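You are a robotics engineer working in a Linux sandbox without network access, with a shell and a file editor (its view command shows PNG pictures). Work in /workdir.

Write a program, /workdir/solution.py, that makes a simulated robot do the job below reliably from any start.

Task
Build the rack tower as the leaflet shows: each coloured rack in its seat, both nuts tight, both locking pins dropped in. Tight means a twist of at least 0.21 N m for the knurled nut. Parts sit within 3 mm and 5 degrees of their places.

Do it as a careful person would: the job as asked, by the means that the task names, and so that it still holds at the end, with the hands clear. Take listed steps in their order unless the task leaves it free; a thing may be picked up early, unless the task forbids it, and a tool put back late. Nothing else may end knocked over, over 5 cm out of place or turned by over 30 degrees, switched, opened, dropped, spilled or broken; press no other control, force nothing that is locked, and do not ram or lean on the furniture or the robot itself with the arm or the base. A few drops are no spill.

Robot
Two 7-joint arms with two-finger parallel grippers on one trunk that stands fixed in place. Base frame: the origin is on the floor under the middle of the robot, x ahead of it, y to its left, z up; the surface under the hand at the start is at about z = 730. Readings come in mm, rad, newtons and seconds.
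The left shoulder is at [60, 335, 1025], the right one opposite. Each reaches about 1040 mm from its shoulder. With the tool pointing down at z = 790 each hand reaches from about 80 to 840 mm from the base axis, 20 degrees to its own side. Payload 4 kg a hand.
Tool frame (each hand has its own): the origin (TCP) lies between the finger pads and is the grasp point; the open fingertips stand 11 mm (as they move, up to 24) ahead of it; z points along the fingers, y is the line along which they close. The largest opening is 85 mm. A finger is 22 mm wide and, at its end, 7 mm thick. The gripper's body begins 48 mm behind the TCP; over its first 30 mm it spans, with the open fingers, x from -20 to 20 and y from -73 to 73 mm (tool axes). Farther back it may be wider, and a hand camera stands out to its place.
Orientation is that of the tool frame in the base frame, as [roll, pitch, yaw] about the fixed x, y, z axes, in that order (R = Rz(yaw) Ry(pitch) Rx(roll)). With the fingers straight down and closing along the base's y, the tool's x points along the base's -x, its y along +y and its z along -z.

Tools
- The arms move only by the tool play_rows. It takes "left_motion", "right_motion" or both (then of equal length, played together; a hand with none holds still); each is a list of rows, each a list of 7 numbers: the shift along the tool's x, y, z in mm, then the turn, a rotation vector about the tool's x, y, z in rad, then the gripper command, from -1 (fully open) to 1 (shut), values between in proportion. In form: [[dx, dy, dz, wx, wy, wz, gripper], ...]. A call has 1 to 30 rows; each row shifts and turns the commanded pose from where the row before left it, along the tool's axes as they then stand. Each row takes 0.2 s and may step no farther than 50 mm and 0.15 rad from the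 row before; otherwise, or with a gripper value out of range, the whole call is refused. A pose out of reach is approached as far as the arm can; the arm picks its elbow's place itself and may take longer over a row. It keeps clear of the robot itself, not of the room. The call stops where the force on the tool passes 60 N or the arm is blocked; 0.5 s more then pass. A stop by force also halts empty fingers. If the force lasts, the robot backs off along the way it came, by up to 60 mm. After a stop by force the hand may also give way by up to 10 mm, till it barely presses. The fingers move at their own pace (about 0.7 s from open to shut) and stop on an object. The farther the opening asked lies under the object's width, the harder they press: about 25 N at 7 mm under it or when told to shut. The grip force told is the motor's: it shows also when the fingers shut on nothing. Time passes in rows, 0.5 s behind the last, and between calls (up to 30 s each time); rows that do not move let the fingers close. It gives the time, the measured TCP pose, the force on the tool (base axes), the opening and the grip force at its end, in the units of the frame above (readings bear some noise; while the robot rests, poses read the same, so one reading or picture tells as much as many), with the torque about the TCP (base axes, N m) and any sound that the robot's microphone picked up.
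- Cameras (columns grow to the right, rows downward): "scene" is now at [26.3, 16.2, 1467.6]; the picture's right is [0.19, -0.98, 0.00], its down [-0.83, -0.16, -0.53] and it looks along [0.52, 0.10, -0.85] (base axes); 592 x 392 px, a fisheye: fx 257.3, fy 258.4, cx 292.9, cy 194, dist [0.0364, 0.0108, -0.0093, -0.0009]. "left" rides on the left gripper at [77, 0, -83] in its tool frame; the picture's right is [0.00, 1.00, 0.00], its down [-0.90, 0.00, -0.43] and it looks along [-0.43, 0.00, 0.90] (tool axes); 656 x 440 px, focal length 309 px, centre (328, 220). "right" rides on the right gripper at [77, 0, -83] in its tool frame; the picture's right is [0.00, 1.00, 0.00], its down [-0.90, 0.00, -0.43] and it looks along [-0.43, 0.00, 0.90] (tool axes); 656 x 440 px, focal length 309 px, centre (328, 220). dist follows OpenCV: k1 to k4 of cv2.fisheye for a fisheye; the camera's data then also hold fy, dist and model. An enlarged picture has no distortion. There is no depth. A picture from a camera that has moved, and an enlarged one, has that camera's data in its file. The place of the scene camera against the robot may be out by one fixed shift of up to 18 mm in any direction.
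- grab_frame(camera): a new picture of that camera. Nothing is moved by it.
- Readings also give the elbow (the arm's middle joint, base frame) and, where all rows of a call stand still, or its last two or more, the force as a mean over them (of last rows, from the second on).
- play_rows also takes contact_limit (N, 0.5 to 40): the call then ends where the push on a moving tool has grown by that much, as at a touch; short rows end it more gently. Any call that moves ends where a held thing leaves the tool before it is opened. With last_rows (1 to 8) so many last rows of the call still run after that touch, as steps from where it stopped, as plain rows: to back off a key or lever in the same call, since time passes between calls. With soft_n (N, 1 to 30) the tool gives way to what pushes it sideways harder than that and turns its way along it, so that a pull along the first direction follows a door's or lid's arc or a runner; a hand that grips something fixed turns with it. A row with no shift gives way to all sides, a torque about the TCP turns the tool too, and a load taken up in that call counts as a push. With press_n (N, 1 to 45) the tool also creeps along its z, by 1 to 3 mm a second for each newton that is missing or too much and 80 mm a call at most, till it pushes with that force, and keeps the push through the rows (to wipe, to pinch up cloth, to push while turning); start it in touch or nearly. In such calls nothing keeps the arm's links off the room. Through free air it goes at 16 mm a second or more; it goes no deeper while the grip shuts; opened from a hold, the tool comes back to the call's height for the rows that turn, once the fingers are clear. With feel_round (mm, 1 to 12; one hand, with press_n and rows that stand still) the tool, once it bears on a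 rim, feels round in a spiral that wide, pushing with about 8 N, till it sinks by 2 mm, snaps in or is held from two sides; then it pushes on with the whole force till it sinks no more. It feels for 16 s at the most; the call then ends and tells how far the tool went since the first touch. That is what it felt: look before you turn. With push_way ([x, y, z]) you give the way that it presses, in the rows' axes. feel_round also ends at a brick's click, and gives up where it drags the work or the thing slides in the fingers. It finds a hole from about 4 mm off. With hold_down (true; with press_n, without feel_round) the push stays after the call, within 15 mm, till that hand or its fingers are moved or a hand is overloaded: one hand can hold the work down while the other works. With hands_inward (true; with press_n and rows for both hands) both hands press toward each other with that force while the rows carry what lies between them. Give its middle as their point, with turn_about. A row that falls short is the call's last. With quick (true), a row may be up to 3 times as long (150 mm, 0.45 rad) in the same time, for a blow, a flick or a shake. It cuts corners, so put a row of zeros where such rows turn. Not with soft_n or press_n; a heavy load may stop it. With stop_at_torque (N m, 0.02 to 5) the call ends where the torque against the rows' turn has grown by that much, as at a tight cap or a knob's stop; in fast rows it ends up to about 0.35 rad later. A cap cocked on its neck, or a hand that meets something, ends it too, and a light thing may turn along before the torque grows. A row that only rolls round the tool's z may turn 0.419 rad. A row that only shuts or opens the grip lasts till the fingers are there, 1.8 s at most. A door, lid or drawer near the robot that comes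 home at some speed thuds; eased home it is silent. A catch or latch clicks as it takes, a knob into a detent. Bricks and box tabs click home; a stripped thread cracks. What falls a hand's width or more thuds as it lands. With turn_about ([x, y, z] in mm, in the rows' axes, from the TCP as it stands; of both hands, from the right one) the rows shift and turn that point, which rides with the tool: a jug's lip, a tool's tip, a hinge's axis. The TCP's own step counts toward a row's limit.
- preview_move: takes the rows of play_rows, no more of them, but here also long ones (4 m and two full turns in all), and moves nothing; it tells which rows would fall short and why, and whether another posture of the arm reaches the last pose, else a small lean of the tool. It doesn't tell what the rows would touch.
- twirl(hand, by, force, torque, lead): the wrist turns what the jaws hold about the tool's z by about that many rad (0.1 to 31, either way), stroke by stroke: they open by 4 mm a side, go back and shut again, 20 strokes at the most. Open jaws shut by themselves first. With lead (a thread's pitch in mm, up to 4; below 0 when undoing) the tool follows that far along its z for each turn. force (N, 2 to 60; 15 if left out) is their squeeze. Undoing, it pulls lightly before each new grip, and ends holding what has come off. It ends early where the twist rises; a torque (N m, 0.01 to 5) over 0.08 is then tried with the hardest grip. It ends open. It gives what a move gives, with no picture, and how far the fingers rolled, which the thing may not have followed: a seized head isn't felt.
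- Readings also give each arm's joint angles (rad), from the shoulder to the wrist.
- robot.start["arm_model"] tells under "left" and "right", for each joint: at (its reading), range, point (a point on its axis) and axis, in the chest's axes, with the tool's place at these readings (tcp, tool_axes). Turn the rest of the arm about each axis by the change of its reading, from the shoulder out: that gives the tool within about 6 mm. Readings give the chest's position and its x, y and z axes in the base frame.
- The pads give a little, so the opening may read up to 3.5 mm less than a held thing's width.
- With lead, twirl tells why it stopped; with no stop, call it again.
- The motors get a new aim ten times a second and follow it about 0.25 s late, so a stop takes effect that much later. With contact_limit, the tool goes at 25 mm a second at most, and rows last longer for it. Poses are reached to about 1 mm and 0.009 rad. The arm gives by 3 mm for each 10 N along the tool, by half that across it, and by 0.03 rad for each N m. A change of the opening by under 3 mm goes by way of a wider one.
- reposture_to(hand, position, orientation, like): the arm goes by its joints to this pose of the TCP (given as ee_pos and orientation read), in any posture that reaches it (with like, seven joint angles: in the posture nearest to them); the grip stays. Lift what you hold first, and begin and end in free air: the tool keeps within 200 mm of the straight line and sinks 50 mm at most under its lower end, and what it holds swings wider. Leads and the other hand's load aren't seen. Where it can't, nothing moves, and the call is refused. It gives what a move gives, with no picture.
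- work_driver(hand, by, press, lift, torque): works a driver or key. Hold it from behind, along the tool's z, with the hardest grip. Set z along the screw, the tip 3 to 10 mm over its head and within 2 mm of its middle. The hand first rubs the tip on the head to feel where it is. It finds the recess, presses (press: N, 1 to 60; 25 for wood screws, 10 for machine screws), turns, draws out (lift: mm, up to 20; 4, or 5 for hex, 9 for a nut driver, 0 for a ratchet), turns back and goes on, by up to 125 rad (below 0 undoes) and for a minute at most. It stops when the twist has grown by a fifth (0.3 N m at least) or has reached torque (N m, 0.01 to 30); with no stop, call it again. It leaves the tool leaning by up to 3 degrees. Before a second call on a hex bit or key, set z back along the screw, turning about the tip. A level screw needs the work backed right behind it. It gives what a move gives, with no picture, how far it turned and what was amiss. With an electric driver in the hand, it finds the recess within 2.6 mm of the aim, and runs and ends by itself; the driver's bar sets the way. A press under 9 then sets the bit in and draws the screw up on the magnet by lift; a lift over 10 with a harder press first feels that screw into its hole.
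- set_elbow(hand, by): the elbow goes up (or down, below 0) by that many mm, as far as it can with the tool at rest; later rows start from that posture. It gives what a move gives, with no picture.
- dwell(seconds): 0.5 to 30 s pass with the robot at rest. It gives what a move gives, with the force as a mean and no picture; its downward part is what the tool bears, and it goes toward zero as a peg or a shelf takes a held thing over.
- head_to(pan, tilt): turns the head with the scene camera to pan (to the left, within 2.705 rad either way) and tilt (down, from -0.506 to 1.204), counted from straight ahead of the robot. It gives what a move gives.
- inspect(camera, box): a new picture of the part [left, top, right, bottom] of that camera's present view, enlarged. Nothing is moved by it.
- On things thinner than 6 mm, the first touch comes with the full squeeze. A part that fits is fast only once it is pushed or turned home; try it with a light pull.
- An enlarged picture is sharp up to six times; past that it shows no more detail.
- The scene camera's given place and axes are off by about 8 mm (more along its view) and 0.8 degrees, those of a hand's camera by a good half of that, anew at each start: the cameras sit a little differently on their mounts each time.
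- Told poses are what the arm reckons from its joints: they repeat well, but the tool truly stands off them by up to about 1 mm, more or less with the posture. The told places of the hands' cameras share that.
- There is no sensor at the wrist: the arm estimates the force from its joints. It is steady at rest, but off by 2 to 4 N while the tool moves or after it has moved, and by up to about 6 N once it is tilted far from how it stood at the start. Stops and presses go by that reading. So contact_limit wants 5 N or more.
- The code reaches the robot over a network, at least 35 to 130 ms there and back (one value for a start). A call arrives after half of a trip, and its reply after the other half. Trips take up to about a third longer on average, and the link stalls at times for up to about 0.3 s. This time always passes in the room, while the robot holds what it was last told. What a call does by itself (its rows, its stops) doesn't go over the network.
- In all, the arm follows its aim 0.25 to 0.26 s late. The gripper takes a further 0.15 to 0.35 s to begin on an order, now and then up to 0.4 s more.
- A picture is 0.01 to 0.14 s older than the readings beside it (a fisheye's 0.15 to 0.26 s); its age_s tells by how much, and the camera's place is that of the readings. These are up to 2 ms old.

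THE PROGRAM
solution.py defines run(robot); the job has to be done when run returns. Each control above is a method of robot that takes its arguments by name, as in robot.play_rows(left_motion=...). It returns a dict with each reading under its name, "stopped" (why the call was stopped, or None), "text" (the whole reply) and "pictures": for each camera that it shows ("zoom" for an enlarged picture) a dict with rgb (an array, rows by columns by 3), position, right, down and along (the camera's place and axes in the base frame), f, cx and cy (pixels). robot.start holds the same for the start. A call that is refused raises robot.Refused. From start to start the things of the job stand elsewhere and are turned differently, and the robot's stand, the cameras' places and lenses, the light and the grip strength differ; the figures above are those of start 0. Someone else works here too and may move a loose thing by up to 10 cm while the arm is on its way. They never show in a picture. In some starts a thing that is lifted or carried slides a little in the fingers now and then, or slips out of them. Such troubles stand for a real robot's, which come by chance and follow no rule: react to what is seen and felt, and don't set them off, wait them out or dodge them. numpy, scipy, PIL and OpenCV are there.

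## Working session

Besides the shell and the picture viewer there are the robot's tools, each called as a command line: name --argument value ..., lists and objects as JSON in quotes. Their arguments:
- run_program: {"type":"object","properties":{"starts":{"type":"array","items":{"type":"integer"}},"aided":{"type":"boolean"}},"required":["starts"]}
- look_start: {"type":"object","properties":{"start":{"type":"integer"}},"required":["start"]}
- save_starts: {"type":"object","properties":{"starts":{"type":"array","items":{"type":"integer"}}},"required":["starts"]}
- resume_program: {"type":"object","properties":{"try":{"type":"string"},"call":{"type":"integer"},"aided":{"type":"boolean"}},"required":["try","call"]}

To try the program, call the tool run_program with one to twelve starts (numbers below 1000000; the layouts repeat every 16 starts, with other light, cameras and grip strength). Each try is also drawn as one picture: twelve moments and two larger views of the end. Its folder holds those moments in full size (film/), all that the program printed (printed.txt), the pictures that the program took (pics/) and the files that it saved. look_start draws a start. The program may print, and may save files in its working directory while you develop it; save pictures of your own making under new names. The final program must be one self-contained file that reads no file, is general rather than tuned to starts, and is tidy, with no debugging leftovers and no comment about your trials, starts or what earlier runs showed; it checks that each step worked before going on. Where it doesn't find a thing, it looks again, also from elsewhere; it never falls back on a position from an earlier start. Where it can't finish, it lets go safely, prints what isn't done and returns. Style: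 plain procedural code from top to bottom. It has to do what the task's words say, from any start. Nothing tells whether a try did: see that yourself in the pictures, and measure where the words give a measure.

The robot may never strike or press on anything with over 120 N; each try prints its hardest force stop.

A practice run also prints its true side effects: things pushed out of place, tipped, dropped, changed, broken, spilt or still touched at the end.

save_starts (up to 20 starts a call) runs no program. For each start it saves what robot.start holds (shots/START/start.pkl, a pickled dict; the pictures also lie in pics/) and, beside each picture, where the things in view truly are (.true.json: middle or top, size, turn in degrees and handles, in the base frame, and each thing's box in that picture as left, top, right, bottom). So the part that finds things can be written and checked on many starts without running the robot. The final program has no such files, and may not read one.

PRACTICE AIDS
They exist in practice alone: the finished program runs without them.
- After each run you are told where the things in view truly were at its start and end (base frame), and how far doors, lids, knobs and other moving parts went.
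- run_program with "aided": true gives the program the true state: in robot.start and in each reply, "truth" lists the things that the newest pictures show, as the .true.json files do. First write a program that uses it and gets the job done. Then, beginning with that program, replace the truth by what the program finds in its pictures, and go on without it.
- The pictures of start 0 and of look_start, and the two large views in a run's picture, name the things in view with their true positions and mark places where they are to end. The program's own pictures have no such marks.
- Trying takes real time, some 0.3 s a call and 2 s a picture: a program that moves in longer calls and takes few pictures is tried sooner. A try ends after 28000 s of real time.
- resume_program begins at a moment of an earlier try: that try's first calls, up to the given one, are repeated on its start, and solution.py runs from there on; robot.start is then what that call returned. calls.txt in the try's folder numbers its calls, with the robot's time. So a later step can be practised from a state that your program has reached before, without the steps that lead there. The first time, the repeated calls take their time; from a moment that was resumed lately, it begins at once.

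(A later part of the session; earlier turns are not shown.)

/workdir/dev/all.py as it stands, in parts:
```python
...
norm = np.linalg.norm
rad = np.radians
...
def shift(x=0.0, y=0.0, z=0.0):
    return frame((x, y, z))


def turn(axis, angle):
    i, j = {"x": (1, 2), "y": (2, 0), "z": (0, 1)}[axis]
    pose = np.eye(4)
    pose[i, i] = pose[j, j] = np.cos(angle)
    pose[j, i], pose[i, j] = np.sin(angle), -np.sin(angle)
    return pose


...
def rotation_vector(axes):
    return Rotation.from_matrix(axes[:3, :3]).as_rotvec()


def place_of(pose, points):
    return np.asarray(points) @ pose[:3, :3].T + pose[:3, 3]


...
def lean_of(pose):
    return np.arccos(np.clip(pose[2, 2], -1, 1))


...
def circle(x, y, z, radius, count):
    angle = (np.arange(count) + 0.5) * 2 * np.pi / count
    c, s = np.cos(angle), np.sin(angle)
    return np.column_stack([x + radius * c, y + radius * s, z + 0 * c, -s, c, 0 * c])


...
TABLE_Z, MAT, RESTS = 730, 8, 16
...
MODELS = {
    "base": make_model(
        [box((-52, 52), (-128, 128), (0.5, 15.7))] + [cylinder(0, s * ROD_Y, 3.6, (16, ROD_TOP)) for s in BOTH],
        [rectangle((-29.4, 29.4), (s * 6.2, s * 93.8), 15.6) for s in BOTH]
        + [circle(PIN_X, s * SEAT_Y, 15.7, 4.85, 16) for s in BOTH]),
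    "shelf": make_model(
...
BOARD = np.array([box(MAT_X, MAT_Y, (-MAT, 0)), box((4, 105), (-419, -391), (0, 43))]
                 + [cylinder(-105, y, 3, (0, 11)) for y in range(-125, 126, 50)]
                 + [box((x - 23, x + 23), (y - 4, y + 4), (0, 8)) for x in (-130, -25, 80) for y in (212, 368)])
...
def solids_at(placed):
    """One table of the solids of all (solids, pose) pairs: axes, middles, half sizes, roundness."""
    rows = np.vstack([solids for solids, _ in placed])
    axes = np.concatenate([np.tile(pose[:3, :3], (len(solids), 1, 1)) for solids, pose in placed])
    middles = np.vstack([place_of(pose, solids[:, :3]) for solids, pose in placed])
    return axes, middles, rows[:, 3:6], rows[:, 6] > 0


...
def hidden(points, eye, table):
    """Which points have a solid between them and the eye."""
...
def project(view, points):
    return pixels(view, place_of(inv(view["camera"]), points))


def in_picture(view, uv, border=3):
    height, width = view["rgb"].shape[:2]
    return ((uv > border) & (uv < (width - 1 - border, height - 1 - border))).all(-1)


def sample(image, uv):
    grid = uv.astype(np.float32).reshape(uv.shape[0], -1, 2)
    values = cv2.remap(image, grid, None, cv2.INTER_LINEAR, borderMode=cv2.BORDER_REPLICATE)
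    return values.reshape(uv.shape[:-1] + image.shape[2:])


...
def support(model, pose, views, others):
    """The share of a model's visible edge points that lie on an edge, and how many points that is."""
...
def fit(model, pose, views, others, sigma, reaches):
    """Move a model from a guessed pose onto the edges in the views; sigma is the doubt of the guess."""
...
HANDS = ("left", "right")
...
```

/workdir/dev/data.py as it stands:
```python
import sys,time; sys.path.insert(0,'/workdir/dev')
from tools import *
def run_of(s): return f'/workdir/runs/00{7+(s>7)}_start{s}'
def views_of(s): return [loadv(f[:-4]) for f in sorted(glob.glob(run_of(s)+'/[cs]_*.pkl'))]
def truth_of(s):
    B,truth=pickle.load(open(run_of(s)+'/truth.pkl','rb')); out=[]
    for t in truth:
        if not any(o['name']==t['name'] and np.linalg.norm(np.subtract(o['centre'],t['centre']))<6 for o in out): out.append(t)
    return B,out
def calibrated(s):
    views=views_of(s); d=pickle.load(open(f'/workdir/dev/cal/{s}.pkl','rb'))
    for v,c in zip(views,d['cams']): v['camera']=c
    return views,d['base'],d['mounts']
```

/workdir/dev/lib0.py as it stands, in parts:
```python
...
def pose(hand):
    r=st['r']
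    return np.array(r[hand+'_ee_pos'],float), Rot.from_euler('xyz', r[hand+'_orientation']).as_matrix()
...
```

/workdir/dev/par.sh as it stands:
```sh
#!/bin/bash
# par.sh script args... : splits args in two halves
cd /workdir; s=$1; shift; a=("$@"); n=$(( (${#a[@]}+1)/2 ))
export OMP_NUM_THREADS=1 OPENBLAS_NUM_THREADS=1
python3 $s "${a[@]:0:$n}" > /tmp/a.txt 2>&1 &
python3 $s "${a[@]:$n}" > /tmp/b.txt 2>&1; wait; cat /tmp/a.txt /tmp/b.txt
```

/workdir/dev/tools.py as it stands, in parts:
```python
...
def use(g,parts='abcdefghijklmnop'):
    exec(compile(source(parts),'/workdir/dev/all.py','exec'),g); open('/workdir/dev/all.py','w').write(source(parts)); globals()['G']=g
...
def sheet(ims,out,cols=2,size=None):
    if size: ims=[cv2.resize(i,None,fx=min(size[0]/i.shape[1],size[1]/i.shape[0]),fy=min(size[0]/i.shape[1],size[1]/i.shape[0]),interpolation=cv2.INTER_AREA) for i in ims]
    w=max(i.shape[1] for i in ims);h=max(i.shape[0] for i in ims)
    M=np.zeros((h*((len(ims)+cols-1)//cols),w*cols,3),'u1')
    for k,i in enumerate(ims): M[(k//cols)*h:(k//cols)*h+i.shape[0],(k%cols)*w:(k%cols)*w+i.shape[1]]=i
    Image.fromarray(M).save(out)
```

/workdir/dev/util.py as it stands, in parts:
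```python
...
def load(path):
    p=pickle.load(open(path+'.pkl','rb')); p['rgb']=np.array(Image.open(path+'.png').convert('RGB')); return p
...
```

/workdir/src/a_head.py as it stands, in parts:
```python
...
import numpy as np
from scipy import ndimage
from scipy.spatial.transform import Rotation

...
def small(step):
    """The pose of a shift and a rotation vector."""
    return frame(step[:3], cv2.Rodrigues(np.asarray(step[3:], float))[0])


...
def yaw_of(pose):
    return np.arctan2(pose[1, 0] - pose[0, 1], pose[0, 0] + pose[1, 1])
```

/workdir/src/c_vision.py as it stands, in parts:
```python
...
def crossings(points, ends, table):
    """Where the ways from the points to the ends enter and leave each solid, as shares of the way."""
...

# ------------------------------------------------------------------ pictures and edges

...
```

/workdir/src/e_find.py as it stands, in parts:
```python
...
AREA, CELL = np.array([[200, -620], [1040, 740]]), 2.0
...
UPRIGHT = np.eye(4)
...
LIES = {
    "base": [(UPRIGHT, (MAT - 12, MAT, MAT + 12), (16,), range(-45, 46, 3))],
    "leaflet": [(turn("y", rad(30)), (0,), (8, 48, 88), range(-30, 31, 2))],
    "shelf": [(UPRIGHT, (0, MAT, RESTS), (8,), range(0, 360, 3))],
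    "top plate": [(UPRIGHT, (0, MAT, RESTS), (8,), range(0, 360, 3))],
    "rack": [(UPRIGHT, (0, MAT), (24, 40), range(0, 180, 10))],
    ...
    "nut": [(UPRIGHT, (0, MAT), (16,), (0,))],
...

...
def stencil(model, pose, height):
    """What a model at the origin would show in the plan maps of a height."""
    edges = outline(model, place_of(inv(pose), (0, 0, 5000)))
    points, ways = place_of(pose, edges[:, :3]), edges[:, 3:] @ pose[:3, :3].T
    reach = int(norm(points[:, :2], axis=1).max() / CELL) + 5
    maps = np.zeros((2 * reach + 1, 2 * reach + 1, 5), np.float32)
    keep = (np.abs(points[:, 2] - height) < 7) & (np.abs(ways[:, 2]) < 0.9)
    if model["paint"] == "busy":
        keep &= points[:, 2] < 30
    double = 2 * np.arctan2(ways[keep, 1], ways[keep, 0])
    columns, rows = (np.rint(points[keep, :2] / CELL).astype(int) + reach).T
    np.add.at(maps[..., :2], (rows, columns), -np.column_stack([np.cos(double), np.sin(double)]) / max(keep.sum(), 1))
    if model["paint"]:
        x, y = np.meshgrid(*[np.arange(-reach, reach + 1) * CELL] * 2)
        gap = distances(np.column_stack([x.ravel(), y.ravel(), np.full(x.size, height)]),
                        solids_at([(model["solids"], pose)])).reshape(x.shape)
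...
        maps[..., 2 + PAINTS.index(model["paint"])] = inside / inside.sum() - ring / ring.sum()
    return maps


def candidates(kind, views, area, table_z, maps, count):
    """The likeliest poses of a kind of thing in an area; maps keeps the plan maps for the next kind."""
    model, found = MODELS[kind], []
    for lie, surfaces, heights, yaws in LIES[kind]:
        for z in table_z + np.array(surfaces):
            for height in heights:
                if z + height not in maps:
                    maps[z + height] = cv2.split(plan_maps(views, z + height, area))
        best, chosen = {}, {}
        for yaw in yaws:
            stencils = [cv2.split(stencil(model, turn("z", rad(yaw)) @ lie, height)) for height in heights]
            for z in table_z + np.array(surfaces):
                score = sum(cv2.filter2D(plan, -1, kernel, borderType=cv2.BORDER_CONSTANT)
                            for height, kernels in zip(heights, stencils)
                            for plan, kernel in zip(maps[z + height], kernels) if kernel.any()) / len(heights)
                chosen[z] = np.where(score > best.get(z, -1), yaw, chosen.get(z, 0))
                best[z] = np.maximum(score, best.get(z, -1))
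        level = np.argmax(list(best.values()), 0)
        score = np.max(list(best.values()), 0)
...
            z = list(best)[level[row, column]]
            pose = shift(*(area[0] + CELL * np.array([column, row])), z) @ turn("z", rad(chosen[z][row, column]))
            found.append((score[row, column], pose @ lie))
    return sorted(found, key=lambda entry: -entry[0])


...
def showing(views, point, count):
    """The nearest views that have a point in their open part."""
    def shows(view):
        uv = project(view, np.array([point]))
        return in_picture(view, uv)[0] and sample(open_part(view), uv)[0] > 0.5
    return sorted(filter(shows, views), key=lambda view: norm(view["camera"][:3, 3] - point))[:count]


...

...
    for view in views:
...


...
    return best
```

```bash
cd /workdir && python3 - <<'E'
s=open('src/e_find.py').read()
s=s.replace("inside, ring = gap < 0, (gap > 2) & (gap < 8)","inside, ring = gap < 0.6, (gap > 2) & (gap < 8)")
s=s.replace('''    model, found = MODELS[kind], []
    for lie, surfaces, heights, yaws in LIES[kind]:
''','''    model, found = MODELS[kind], []
    for lie, surfaces, heights, yaws in LIES[kind]:
''')
s=s.replace('''        for row, column in np.argwhere((score == cv2.dilate(score, np.ones((9, 9)))) & (score > 0.1)):
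            z = list(best)[level[row, column]]
''','''        peaks = np.argwhere((score == cv2.dilate(score, np.ones((9, 9)))) & (score > 0.1))
        for row, column in peaks[np.argsort(-score[tuple(peaks.T)])[:count]]:
            z = list(best)[level[row, column]]
''')
s=s.replace("return sorted(found, key=lambda entry: -entry[0])[:count]","return sorted(found, key=lambda entry: -entry[0])")
s=s.replace('''    "pin": [(UPRIGHT, (12,), (174,), (0,))]}''','''    "pin": [(shift(-169, 0, 2.5) @ turn("y", rad(88.2)), (0, MAT), (8,), range(0, 360, 3))]}''')
s+='''def colour_of(model, pose, views, others):
    """The usual colour of a thing in the views, as square roots."""
    points = place_of(pose, model["skin"][::max(1, len(model["skin"]) // 150)])
    points = points + 0.15 * (place_of(pose, model["middle"]) - points) * (model["paint"] is not None)
    tones = [np.zeros((0, 3))]
    for view in views:
        uv = project(view, points)
        seen = in_picture(view, uv) & ~hidden(points, view["camera"][:3, 3], solids_at([view["gripper"]] + others))
        if seen.any():
            tones.append(sample(view["tone"], uv[seen]))
    tones = np.vstack(tones)
    return np.median(tones, axis=0) if len(tones) else np.ones(3)


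def refine(kind, pose, views, others):
    """Fit a thing from a rough pose. Gives the pose and its support."""
    model = MODELS[kind]
    views = showing(views, place_of(pose, model["middle"] * (1, 1, 0.3 if kind == "leaflet" else 1)), 6)
    tip = {"leaflet": 0.005, "spacer": 0.05, "nut": 0.05, "pin": 0.02}.get(kind, 0.12)
    sigma = (6, 6, 0.1 if kind == "leaflet" else 4, tip, tip, 0.1)
    starts = [pose]
    if kind in ("shelf", "top plate"):
        starts += [pose @ turn("y", a) for a in (-0.25, 0.25)] + [pose @ turn("x", a) for a in (-0.05, 0.05)]
    if kind == "rack":
        starts += [pose @ shift(z=24) @ turn(axis, a) @ shift(z=-24) for axis in "xy" for a in (-0.15, 0.15)]
    best = (pose, -1)
    for attempt in range(2 if kind == "rack" else 1):
        for start in starts:
            fitted = fit(model, start, views, others, sigma, (3, 2, 1.5) if attempt else (6, 4, 3, 2, 1.5))
            best = max(best, (fitted, support(model, fitted, views, others)[0]), key=lambda entry: entry[1])
        starts = [best[0] @ shift(9 * i, 9 * j) for i, j in ((1, 0), (-1, 0), (0, 1), (0, -1))]
    return best


'''
open('src/e_find.py','w').write(s)
E
cat > dev/t_cand.py <<'E'
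from data import *
use(globals(),'abcde')
NAME={'shelf':'tower shelf','top plate':'tower top plate','rack':'half rack','spacer':'tower spacer','pin':'locking pin'}
for s in map(int,sys.argv[1:]):
    views,base,m=calibrated(s); B,truth=truth_of(s); maps={}; out=f'{s}'
    others=[(BOARD,base),(MODELS['base']['solids'],base)]
    for kind,n in (('leaflet',1),('shelf',3),('top plate',4),('rack',8),('spacer',8),('nut',4)):
        t=time.time(); c=candidates(kind,views,AREA,730,maps,n); T=[np.array(t['centre']) for t in truth if NAME.get(kind,'?') in t['name']]
        out+=f' | {kind[:3]} '; res=[]
        for a,p in c:
            p,sup=refine(kind,p,views,others)
            mid=place_of(p,MODELS[kind]['middle']); d=min([norm((mid-x)) for x in T],default=99)
            res.append((sup,f'{sup*100:.0f}'+('*' if d<2.5 else f'+{d:.0f}' if d<14 else '')))
        out+=' '.join(r[1] for r in sorted(res,reverse=True)[:9])
        if s==0: out+=f'({time.time()-t:.1f}s)'
    print(out)
E
dev/par.sh dev/t_cand.py $(seq 0 15)
```

```text
0 | lea 73(3.9s) | she 66+3 63* 55(9.3s) | top 78* 56 56 31(9.6s) | rac 74* 69* 67* 65+10 55+11 37+13 36 19(4.9s) | spa 91* 89* 84* 77* 59* 46 44 42 41(1.1s) | nut 87 86 34 25(0.2s)
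1 | lea 80 | she 64* 59 55 | top 71* 53 37 29 | rac 72* 71* 70* 67* 66* 56+10 55 44 | spa 92* 86* 80+7 73* 70* 68* 54 43 41 | nut 78 61 29 25
2 | lea 82 | she 65* 54 48+5 | top 52 40 36 34 | rac 82* 78* 73* 68* 42+6 39+10 33 31 | spa 90* 86* 85* 76* 71* 68* 67 41 38 | nut 89 85 37 27
3 | lea 84 | she 73* 70* 64 | top 57 56 38 35 | rac 80* 80* 79* 69+6 56+9 55 45 44 | spa 96* 93* 92* 90* 88* 72* 47 41 35 | nut 95 90 37 24
4 | lea 71 | she 67+3 65* 64 | top 78* 55 48 34 | rac 76* 76* 71* 70* 69+9 68* 52 23 | spa 94* 92* 84* 79* 71+3 63* 48 44 43 | nut 83 79 29 27
5 | lea 75 | she 72* 69* 61 | top 71* 58 56 40 | rac 90* 84* 81* 73+9 72* 61* 58+6 57+8 | spa 93* 92* 87* 87+3 80* 67* 41 39 30 | nut 90 58 43 36
6 | lea 70 | she 68+3 66+3 58 | top 68* 55 54 41 | rac 68* 66* 63* 61* 48+8 44 42 19 | spa 89* 88* 88* 80* 78* 76* 61 58 46 | nut 86 66 35 29
7 | lea 80 | she 71* 69* 51 | top 79* 54 54 33 | rac 80* 77* 76* 72* 51+9 42 39 35 | spa 96* 95* 95+3 92* 92* 86* 61+5 39 34 | nut 86 81 37 31
8 | lea 81 | she 60* 59* 54 | top 51 49 40+10 31 | rac 80* 77* 72* 66* 63+9 59+9 51+6 43 | spa 85+3 81* 77* 73* 72* 56* 40 39 39 | nut 83 82 42 28
9 | lea 84 | she 71* 64* 54 | top 80* 55 54 37 | rac 80* 80* 77* 74* 64+8 53 52 43 | spa 94+3 94+3 90* 85+4 84+3 74* 42 41 30 | nut 94 93 32 27
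10 | lea 81 | she 71* 67* 60 | top 75* 56 55 32 | rac 91* 79* 78* 77* 76* 35 30 19 | spa 92* 85* 85* 75* 75* 70* 66 64 57 | nut 88 78 28 25
11 | lea 68 | she 68* 67* 50 | top 55 55 54+5 30 | rac 63* 49+6 39 36+7 35 32 29 20 | spa 87+4 81+3 77+4 72+3 70* 54* 43 38 36 | nut 87 63 38 26
12 | lea 74 | she 59* 54 54* | top 60* 44 40 35 | rac 70* 64* 63* 60* 59+4 58+10 31 22 | spa 77* 72+10 67* 63* 62 60+4 59* 39+8 39 | nut 67 65 30 30
13 | lea 79 | she 69* 67* 59 | top 70* 55 54 42 | rac 89* 82* 77* 70* 58* 50 37 20 | spa 97* 89* 80* 77* 73* 41 39 39 36 | nut 95 82 39 19
14 | lea 79 | she 64* 59* 59 | top 71* 53 50 47 | rac 78* 75* 71* 65* 65* 64* 62+9 36+12 | spa 90+5 80+3 76* 66* 62 62* 60* 55 47 | nut 95 87 32 23
15 | lea 72 | she 71* 65* 59 | top 72* 57 54 45 | rac 74* 69* 61* 60* 56* 49 27 22 | spa 90+3 87* 77+3 72* 66* 61* 41 37 35 | nut 87 63 38 24
```

```bash
cd /workdir && python3 - <<'E'
s=open('src/c_vision.py').read()
a=s.index('# ------------------------------------------------------------------ pictures and edges')
s=s[:a]+'''def heights_over(spots, table, ground):
    """How high the solids stand over the given x, y places."""
    count = len(spots)
    enter, leave = crossings(np.column_stack([spots, np.full(count, ground + 1000.0)]),
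                             np.column_stack([spots, np.full(count, float(ground))]), table)
    return ground + 1000 * np.maximum((1 - enter) * (leave > enter), 0).max(0)


'''+s[a:]
open('src/c_vision.py','w').write(s)
s=open('src/e_find.py').read()
a=s.index('def refine(')
s=s[:a]+'''def at_rest(model, pose, ground):
    """The pose that a flat-bottomed thing at that place would take on the table and the given solids."""
    level = shift(*pose[:2, 3]) @ turn("z", yaw_of(pose))
    sole = model["skin"][model["skin"][:, 2] < 1]
    under = heights_over(place_of(level, sole)[:, :2], solids_at(ground), TABLE_Z)
    z, by_x, by_y = linprog((1, 0, 0), -np.column_stack([np.ones(len(sole)), sole[:, :2]]), -under,
                            bounds=[(None, None), (-0.4, 0.4), (-0.4, 0.4)]).x
    return level @ small((0, 0, z, np.arcsin(by_y), -np.arcsin(by_x), 0))


def refine(kind, pose, views, others):
    """Fit a thing from a rough pose. Gives the pose and its support."""
    model = MODELS[kind]
    views = showing(views, place_of(pose, model["middle"] * (1, 1, 0.3 if kind == "leaflet" else 1)), 6)

    def best_of(starts, sigma, reaches):
        fits = [fit(model, start, views, others, sigma, reaches) for start in starts]
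        return max(((pose, support(model, pose, views, others)[0]) for pose in fits), key=lambda entry: entry[1])

    if kind not in ("shelf", "top plate", "rack"):
        tip = {"leaflet": 0.005, "pin": 0.02}.get(kind, 0.04)
        return best_of([pose], (6, 6, 0.1 if kind == "leaflet" else 4, tip, tip, 0.1), (6, 4, 3, 2, 1.5))
    sigma = (5, 5, 2, 0.04, 0.04, 0.1)
    best = best_of([pose, at_rest(model, pose, others[:1])], sigma, (6, 4, 3, 2, 1.5))
    pitch = 9 if kind == "rack" else 6
    for _ in range(3):
        steps = [best[0] @ shift(pitch * i, pitch * j) for i, j in ((0, 0), (1, 0), (-1, 0), (0, 1), (0, -1))]
        steps += [best[0] @ turn("z", angle) for angle in ((-0.15, 0.15) if kind == "rack" else (np.pi,))]
        again = best_of([at_rest(model, step, others[:1]) for step in steps], sigma, (4, 3, 2, 1.5))
        if again[1] < best[1] + 0.01:
            break
        best = again
    return best


'''
open('src/e_find.py','w').write(s)
s=open('src/a_head.py').read()
s=s.replace('from scipy import ndimage\n','from scipy.optimize import linprog\n')
open('src/a_head.py','w').write(s)
E
sed -i "s/(('leaflet',1),('shelf',3),('top plate',4),('rack',8),('spacer',8),('nut',4))/(('shelf',4),('top plate',5),('rack',8))/" dev/t_cand.py
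dev/par.sh dev/t_cand.py $(seq 0 15)
```

```text
0 | she 66* 64* 63* 55(12.8s) | top 78* 56 56 54 35(12.5s) | rac 74* 74* 73* 69* 67* 46+6 34 17(7.4s)
1 | she 74* 63* 59 55 | top 71* 53 52 37 29 | rac 75* 70* 70* 67* 67* 66* 55 44
2 | she 64* 58* 44 34 | top 65* 54 52 52 26 | rac 82* 78* 74* 68* 63* 45 43 39+9
3 | she 71* 68* 52 39 | top 57 57 56 56 32 | rac 80* 80* 79* 78* 69* 55+14 52 52
4 | she 73* 65* 64 64 | top 78* 56 55 55 30 | rac 79* 76* 76* 72* 69* 68* 64* 23
5 | she 72* 68* 61 55 | top 71* 70* 58 56 25 | rac 90* 84* 81* 81* 73* 63* 62* 58
6 | she 68+3 66+3 57 56 | top 69* 67* 55 53 29 | rac 68* 66* 63* 62* 61* 45 41 15
7 | she 71* 69* 67 49 | top 78* 54 54 35 25 | rac 80* 77* 75* 73* 70* 50 35+10 32
8 | she 60* 58* 57 54 | top 67* 51 49 34 31 | rac 80* 77* 72* 71* 67* 66* 66* 53
9 | she 71* 64* 63 56 | top 80* 55 54 36 22 | rac 81* 80* 79* 76* 76* 55 50 47+6
10 | she 71* 67* 65 58 | top 75* 56 55 55 25 | rac 91* 80* 79* 78* 77* 34 28 20
11 | she 67* 67* 55 34 | top 67* 55 55 55 30 | rac 67* 54* 52 52 38+7 31 30 22
12 | she 59* 53* 50 50 | top 60* 45 39 33 31 | rac 70* 64* 64* 63* 60* 59+3 35 22
13 | she 69* 67* 61 59 | top 70* 70* 55 54 32 | rac 89* 83* 78* 69* 65* 60 51+6 19
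14 | she 64* 59* 58 50 | top 72* 71* 53 49 21 | rac 78* 75* 71* 68* 66* 65* 65* 46+14
15 | she 71* 65* 60 50 | top 72* 72* 57 54 34 | rac 73* 69* 65* 61* 58* 51 25 21
```

```bash
cd /workdir && cat >> dev/tools.py <<'E'
def drawm(v,items,others=[],scale=3,crop=15,gain=0.8):
    "green: supported edge points, red: not"
    im=cv2.resize((255*(v['rgb']/255)**gain).astype('u1'),None,fx=scale,fy=scale,interpolation=cv2.INTER_CUBIC); al=[np.zeros((0,2))]
    for model,pose in items:
        m=G['match_edges'](model,pose,v,others,1.2)
        if not m: continue
        uv=m['target']-m['normal']*m['offset'][:,None]; al.append(uv); ok=m['weight']*(np.abs(m['offset'])<np.maximum(1,.7*m['scale']))
        for u,o in zip((uv+.5)*scale-.5,ok): cv2.circle(im,(int(round(u[0]*8)),int(round(u[1]*8))),9,(0,255,0) if o>.5 else (255,0,0),-1,cv2.LINE_AA,3)
    uv=np.vstack(al)*scale
    if crop is not None and len(uv):
        lo=np.maximum(uv.min(0)-crop*scale,0).astype(int); hi=(uv.max(0)+crop*scale).astype(int); im=im[lo[1]:hi[1],lo[0]:hi[0]]
    return im
E
cat >> dev/data.py <<'E'
KIND={'tower shelf':'shelf','tower top plate':'top plate','tower spacer':'spacer','locking pin':'pin'}
def true_pose(t,others):
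    g=sys.modules['tools'].G; kind=KIND.get(t['name'],'rack'); M=g['MODELS'][kind]; R=g['turn']('z',np.radians(t['yaw']+90))
    if kind=='spacer' and t['tilt']>45: R=g['turn']('z',np.radians(t['yaw']))@g['turn']('y',np.pi/2)
    P=g['shift'](*t['centre'])@R@g['shift'](*-M['middle'])
    if kind in('rack','shelf','top plate') and t['tilt']>0:
        for _ in range(3):
            P=g['at_rest'](M,P,others[:1]); P=g['shift'](*(t['centre']-g['place_of'](P,M['middle']))[:2])@P
    return kind,P
E
cat > dev/t_show.py <<'E'
from data import *
use(globals(),'abcde')
ims=[]
for s,name in ((12,'shelf'),(6,'shelf'),(3,'top plate'),(11,'white'),(11,'pink'),(10,'white'),(6,'white')):
    views,base,m=calibrated(s); B,truth=truth_of(s); others=[(BOARD,base),(MODELS['base']['solids'],base)]
    t=[t for t in truth if name in t['name']][0]; kind,P=true_pose(t,others); P2,sup=refine(kind,P,views,others)
    vs=showing(views,P2[:3,3],6); print(s,name,t['tilt'],np.degrees(lean_of(P)).round(),np.degrees(lean_of(P2)).round(),round(sup,2),place_of(P2,MODELS[kind]['middle'])-t['centre'],len(vs))
    ims+=[drawm(v,[(MODELS[kind],P2)],others) for v in (vs*3)[:3]]
sheet(ims[:9],'view/a.png',3,(600,400)); sheet(ims[9:],'view/b.png',6,(280,280))
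E
python3 dev/t_show.py
```

```text
12 shelf 0 0.0 0.0 0.52 [0.665 0.514 0.572] 6
6 shelf 0 0.0 0.0 0.68 [0.044 0.385 2.86 ] 6
3 top plate 18 17.0 17.0 0.72 [ 0.745  0.654 -0.486] 6
11 white 0 0.0 2.0 0.43 [ 0.841  0.083 -1.191] 2
11 pink 9 8.0 8.0 0.65 [-0.608 -0.295 -0.424] 6
10 white 0 0.0 1.0 0.79 [ 0.157 -0.532  0.214] 6
6 white 0 0.0 1.0 0.61 [-0.574  0.702  0.88 ] 5
```

View /workdir/view/a.png

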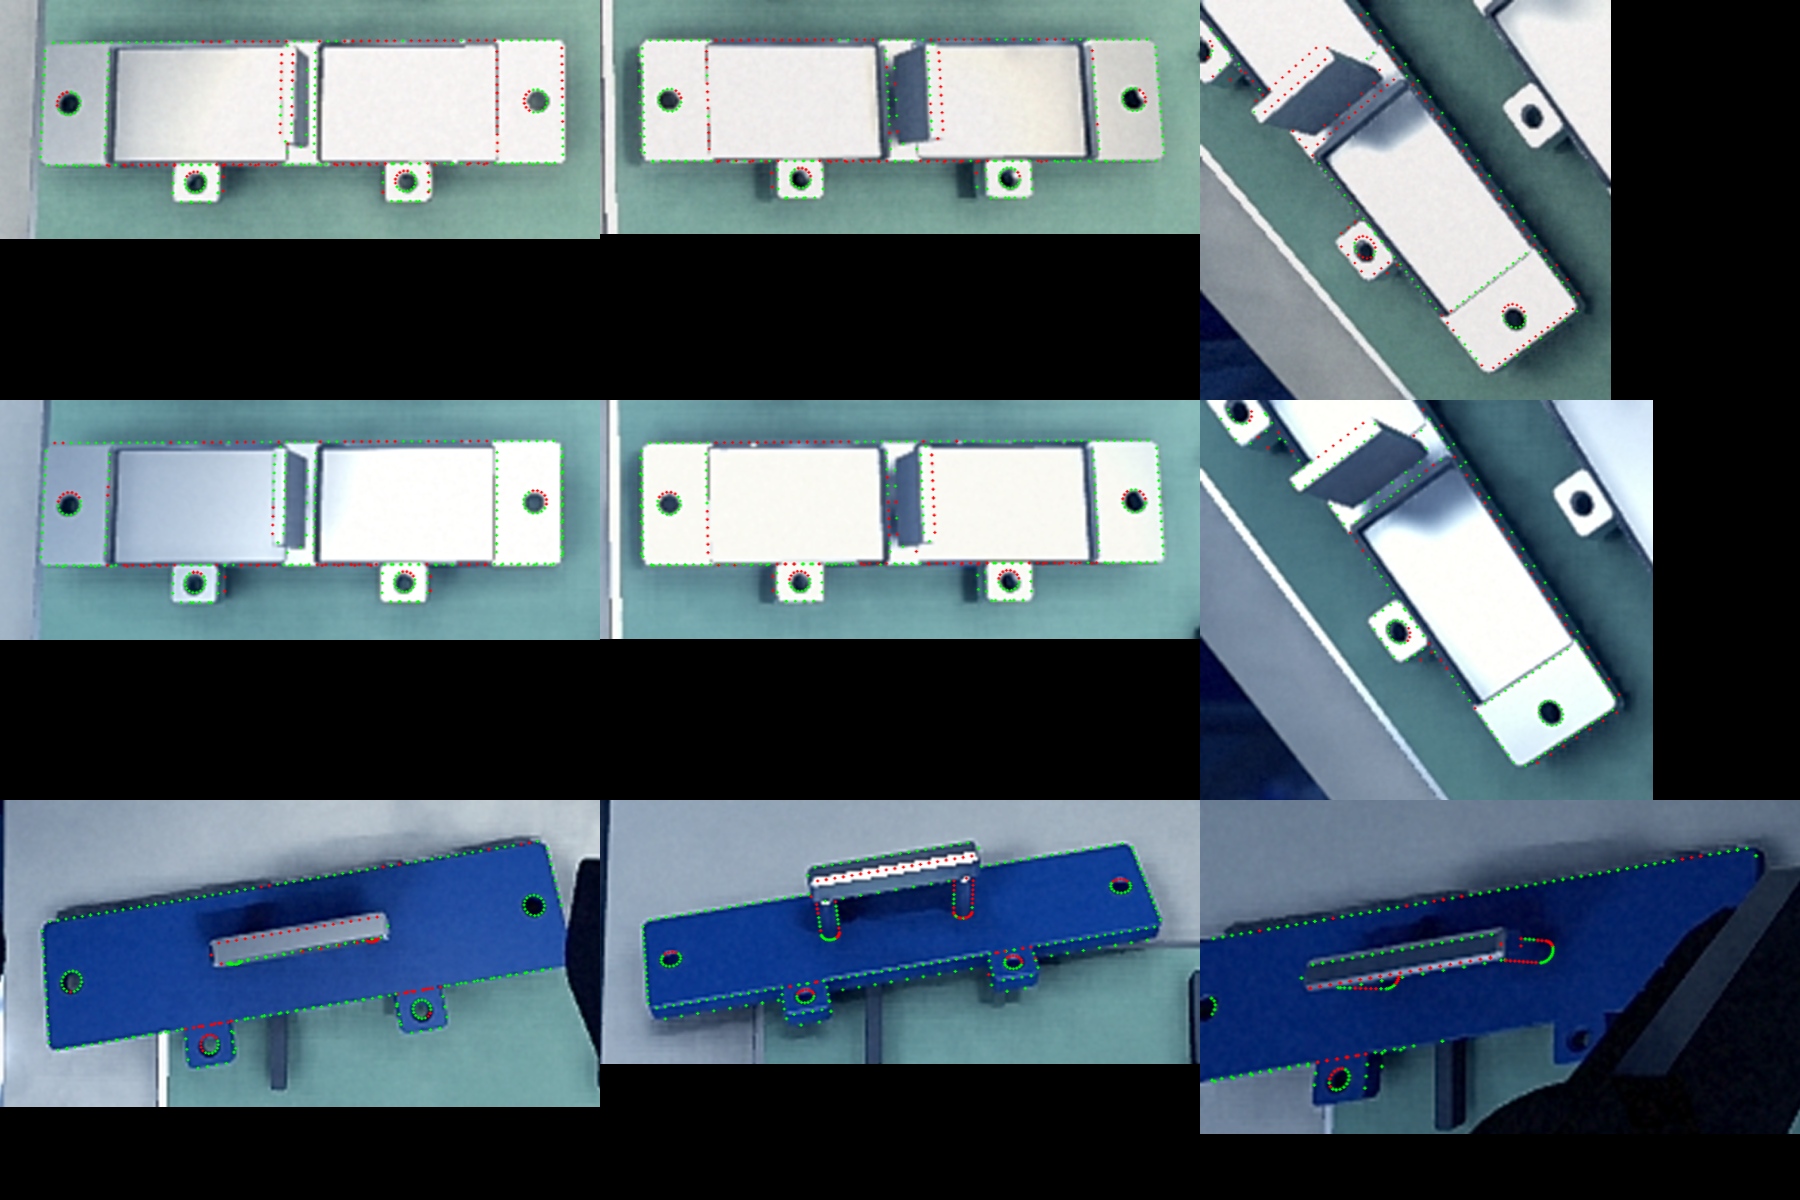

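View /workdir/view/b.png

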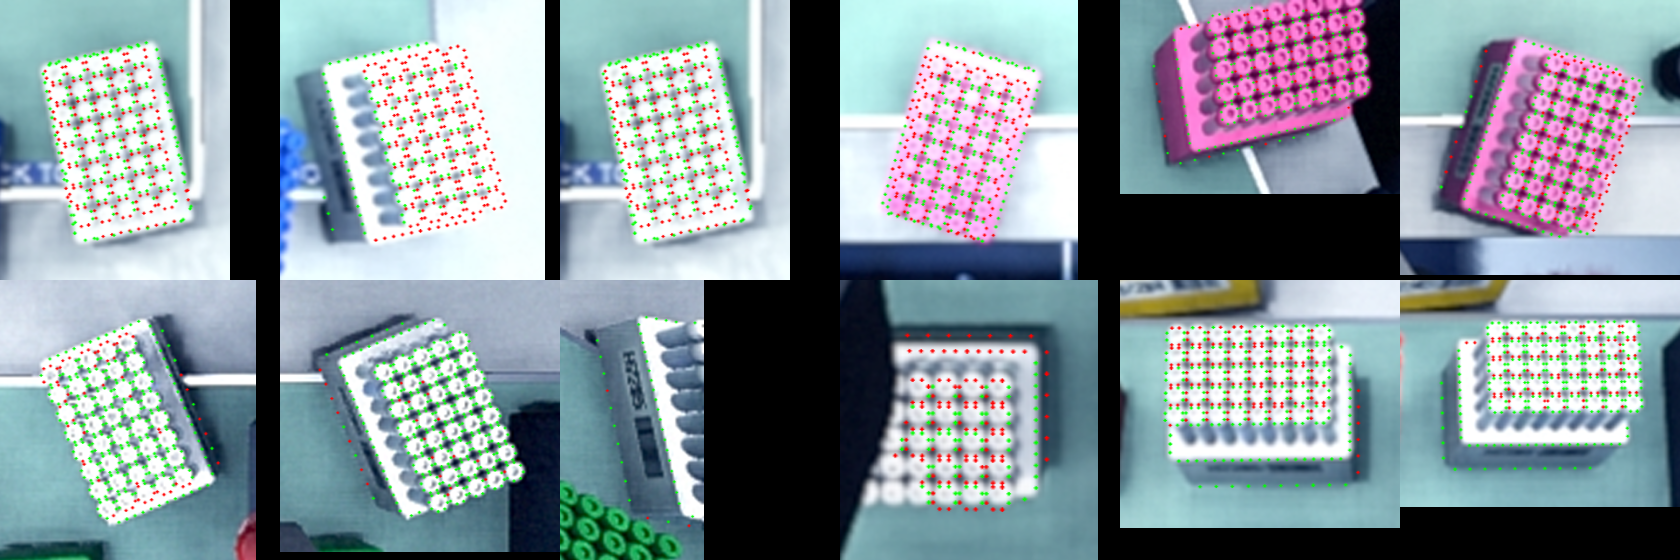

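```bash
cd /workdir && cat > dev/t1.py <<'E'
from data import *
use(globals(),'abcde')
for s in range(16):
    print(s,[{k:(round(v,1) if isinstance(v,float) else v) for k,v in pickle.load(open(run_of(s)+f'/s_{h}0.pkl','rb')).items() if k not in('reading','position','right','down','along')} for h in HANDS])
for s in (12,15):
    views,base,m=calibrated(s)
    for v in showing(views,base[:3,3],20):
        P=fit(MODELS['base'],base,[v],[],(2,2,2,.005,.005,.005),(4,3,2,1.5,1.2))
        print(os.path.basename(v['name']),round(support(MODELS['base'],base,[v],[])[0],2),round(support(MODELS['base'],P,[v],[])[0],2),(P[:3,3]-base[:3,3]).round(1),rotation_vector(P).round(4),v['reading'][v['hand']+'_joint angles'] if s==12 else '')
E
python3 dev/t1.py
```

```text
0 [{'f': 308.6, 'cx': 328.0, 'cy': 220.0, 'age_s': 0.0}, {'f': 308.6, 'cx': 328.0, 'cy': 220.0, 'age_s': 0.0}]
1 [{'f': 308.6, 'cx': 328.0, 'cy': 220.0, 'age_s': 0.0}, {'f': 308.6, 'cx': 328.0, 'cy': 220.0, 'age_s': 0.0}]
2 [{'f': 308.6, 'cx': 328.0, 'cy': 220.0, 'age_s': 0.0}, {'f': 308.6, 'cx': 328.0, 'cy': 220.0, 'age_s': 0.0}]
3 [{'f': 308.6, 'cx': 328.0, 'cy': 220.0, 'age_s': 0.1}, {'f': 308.6, 'cx': 328.0, 'cy': 220.0, 'age_s': 0.1}]
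4 [{'f': 308.6, 'cx': 328.0, 'cy': 220.0, 'age_s': 0.0}, {'f': 308.6, 'cx': 328.0, 'cy': 220.0, 'age_s': 0.1}]
5 [{'f': 308.6, 'cx': 328.0, 'cy': 220.0, 'age_s': 0.0}, {'f': 308.6, 'cx': 328.0, 'cy': 220.0, 'age_s': 0.0}]
6 [{'f': 308.6, 'cx': 328.0, 'cy': 220.0, 'age_s': 0.0}, {'f': 308.6, 'cx': 328.0, 'cy': 220.0, 'age_s': 0.0}]
7 [{'f': 308.6, 'cx': 328.0, 'cy': 220.0, 'age_s': 0.0}, {'f': 308.6, 'cx': 328.0, 'cy': 220.0, 'age_s': 0.0}]
8 [{'f': 308.6, 'cx': 328.0, 'cy': 220.0, 'age_s': 0.0}, {'f': 308.6, 'cx': 328.0, 'cy': 220.0, 'age_s': 0.0}]
9 [{'f': 308.6, 'cx': 328.0, 'cy': 220.0, 'age_s': 0.0}, {'f': 308.6, 'cx': 328.0, 'cy': 220.0, 'age_s': 0.0}]
10 [{'f': 308.6, 'cx': 328.0, 'cy': 220.0, 'age_s': 0.0}, {'f': 308.6, 'cx': 328.0, 'cy': 220.0, 'age_s': 0.0}]
11 [{'f': 308.6, 'cx': 328.0, 'cy': 220.0, 'age_s': 0.0}, {'f': 308.6, 'cx': 328.0, 'cy': 220.0, 'age_s': 0.0}]
12 [{'f': 308.6, 'cx': 328.0, 'cy': 220.0, 'age_s': 0.1}, {'f': 308.6, 'cx': 328.0, 'cy': 220.0, 'age_s': 0.1}]
13 [{'f': 308.6, 'cx': 328.0, 'cy': 220.0, 'age_s': 0.0}, {'f': 308.6, 'cx': 328.0, 'cy': 220.0, 'age_s': 0.0}]
14 [{'f': 308.6, 'cx': 328.0, 'cy': 220.0, 'age_s': 0.0}, {'f': 308.6, 'cx': 328.0, 'cy': 220.0, 'age_s': 0.0}]
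15 [{'f': 308.6, 'cx': 328.0, 'cy': 220.0, 'age_s': 0.0}, {'f': 308.6, 'cx': 328.0, 'cy': 220.0, 'age_s': 0.0}]
c_left1 0.92 0.92 [-0.2 -0.1  0. ] [-0.     0.002  0.001] [0.592, 0.197, 0.005, 2.351, 0.061, -0.279, -0.051]
c_left3 0.67 0.89 [ 0.8 -1.7 -0.3] [-0.003 -0.001  0.001] [0.435, 0.848, -0.379, 0.723, 0.11, 1.602, 1.522]
c_left0 0.62 0.92 [-0.5 -1.4  0.2] [-0.003 -0.     0.001] [0.586, 0.824, -0.162, 0.735, 0.291, 1.611, -1.684]
c_right1 0.22 0.91 [-1.5  2.2 -0.1] [0.001 0.005 0.005] [1.018, 0.168, 0.552, 2.426, 0.37, -0.326, -0.368]
c_right0 0.79 0.94 [-0.5  0.2  0.3] [-0.    -0.005 -0.001] [0.599, 0.742, 0.031, 0.885, 0.15, 1.527, -1.628]
c_right3 0.4 0.94 [1.4 1.3 0.3] [-0.001 -0.003 -0.001] [0.346, 0.775, -0.394, 0.871, 0.096, 1.525, 1.515]
c_left2 0.81 0.87 [ 0.6 -0.9  0. ] [-0.001 -0.001  0.001] [0.595, 0.92, -0.031, 0.468, 0.028, 1.663, 0.0]
c_right2 0.86 0.9 [ 1.  -0.5  0.3] [-0.    -0.004 -0.001] [0.55, 0.829, 0.003, 0.656, 0.003, 1.569, 0.007]
s_right0 0.6 0.87 [0.1 1.3 0.3] [ 0.002 -0.001  0.004] [0.48, 0.063, -0.578, 2.025, 0.644, 0.895, -1.421]
s_right1 0.91 0.91 [ 0.4  0.5 -0.1] [-0.     0.002  0.001] [0.246, 0.747, -0.457, 0.96, 0.578, 1.141, -0.691]
s_left0 0.69 0.82 [-0.  -1.2 -0.5] [-0.003 -0.001  0.001] [0.298, -0.168, -0.4, 2.203, 0.407, 0.723, -0.956]
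s_right3 0.5 0.73 [-0.7 -1.4 -1. ] [-0.003 -0.001  0.002] [-0.351, -0.302, 0.028, 2.306, -0.295, 0.668, 0.564]
c_right1 0.8 0.83 [ 0.5  0.7 -0. ] [0.    0.    0.003] 
c_left0 0.9 0.9 [-0.3  0.5  0.2] [ 0.004 -0.001  0.001] 
c_left3 0.85 0.9 [-0.7 -0.5 -0.1] [-0.002  0.001  0.001] 
c_left1 0.83 0.84 [-0.7  0.  -0.2] [0.001 0.002 0.001] 
c_right3 0.82 0.9 [ 0.7 -0.7  0.2] [-0.    -0.003  0.   ] 
c_right0 0.85 0.9 [0.6 0.5 0.2] [ 0.003 -0.     0.001] 
c_left2 0.88 0.87 [ 0.5 -0.1  0.7] [-0.001 -0.002  0.002] 
c_right2 0.88 0.91 [ 0.2 -0.5  0.5] [ 0.003 -0.002 -0.   ] 
s_left0 0.79 0.89 [-0.5  0.1 -0.5] [-0.001  0.004  0.002] 
s_left1 0.86 0.85 [ 0.6 -0.1  0.4] [-0.001 -0.003  0.001] 
s_right0 0.73 0.75 [-0.1  0.4 -0.2] [ 0.001 -0.     0.002] 
s_left3 0.7 0.77 [-0.7  0.4  0.1] [ 0.001 -0.     0.001] 
```

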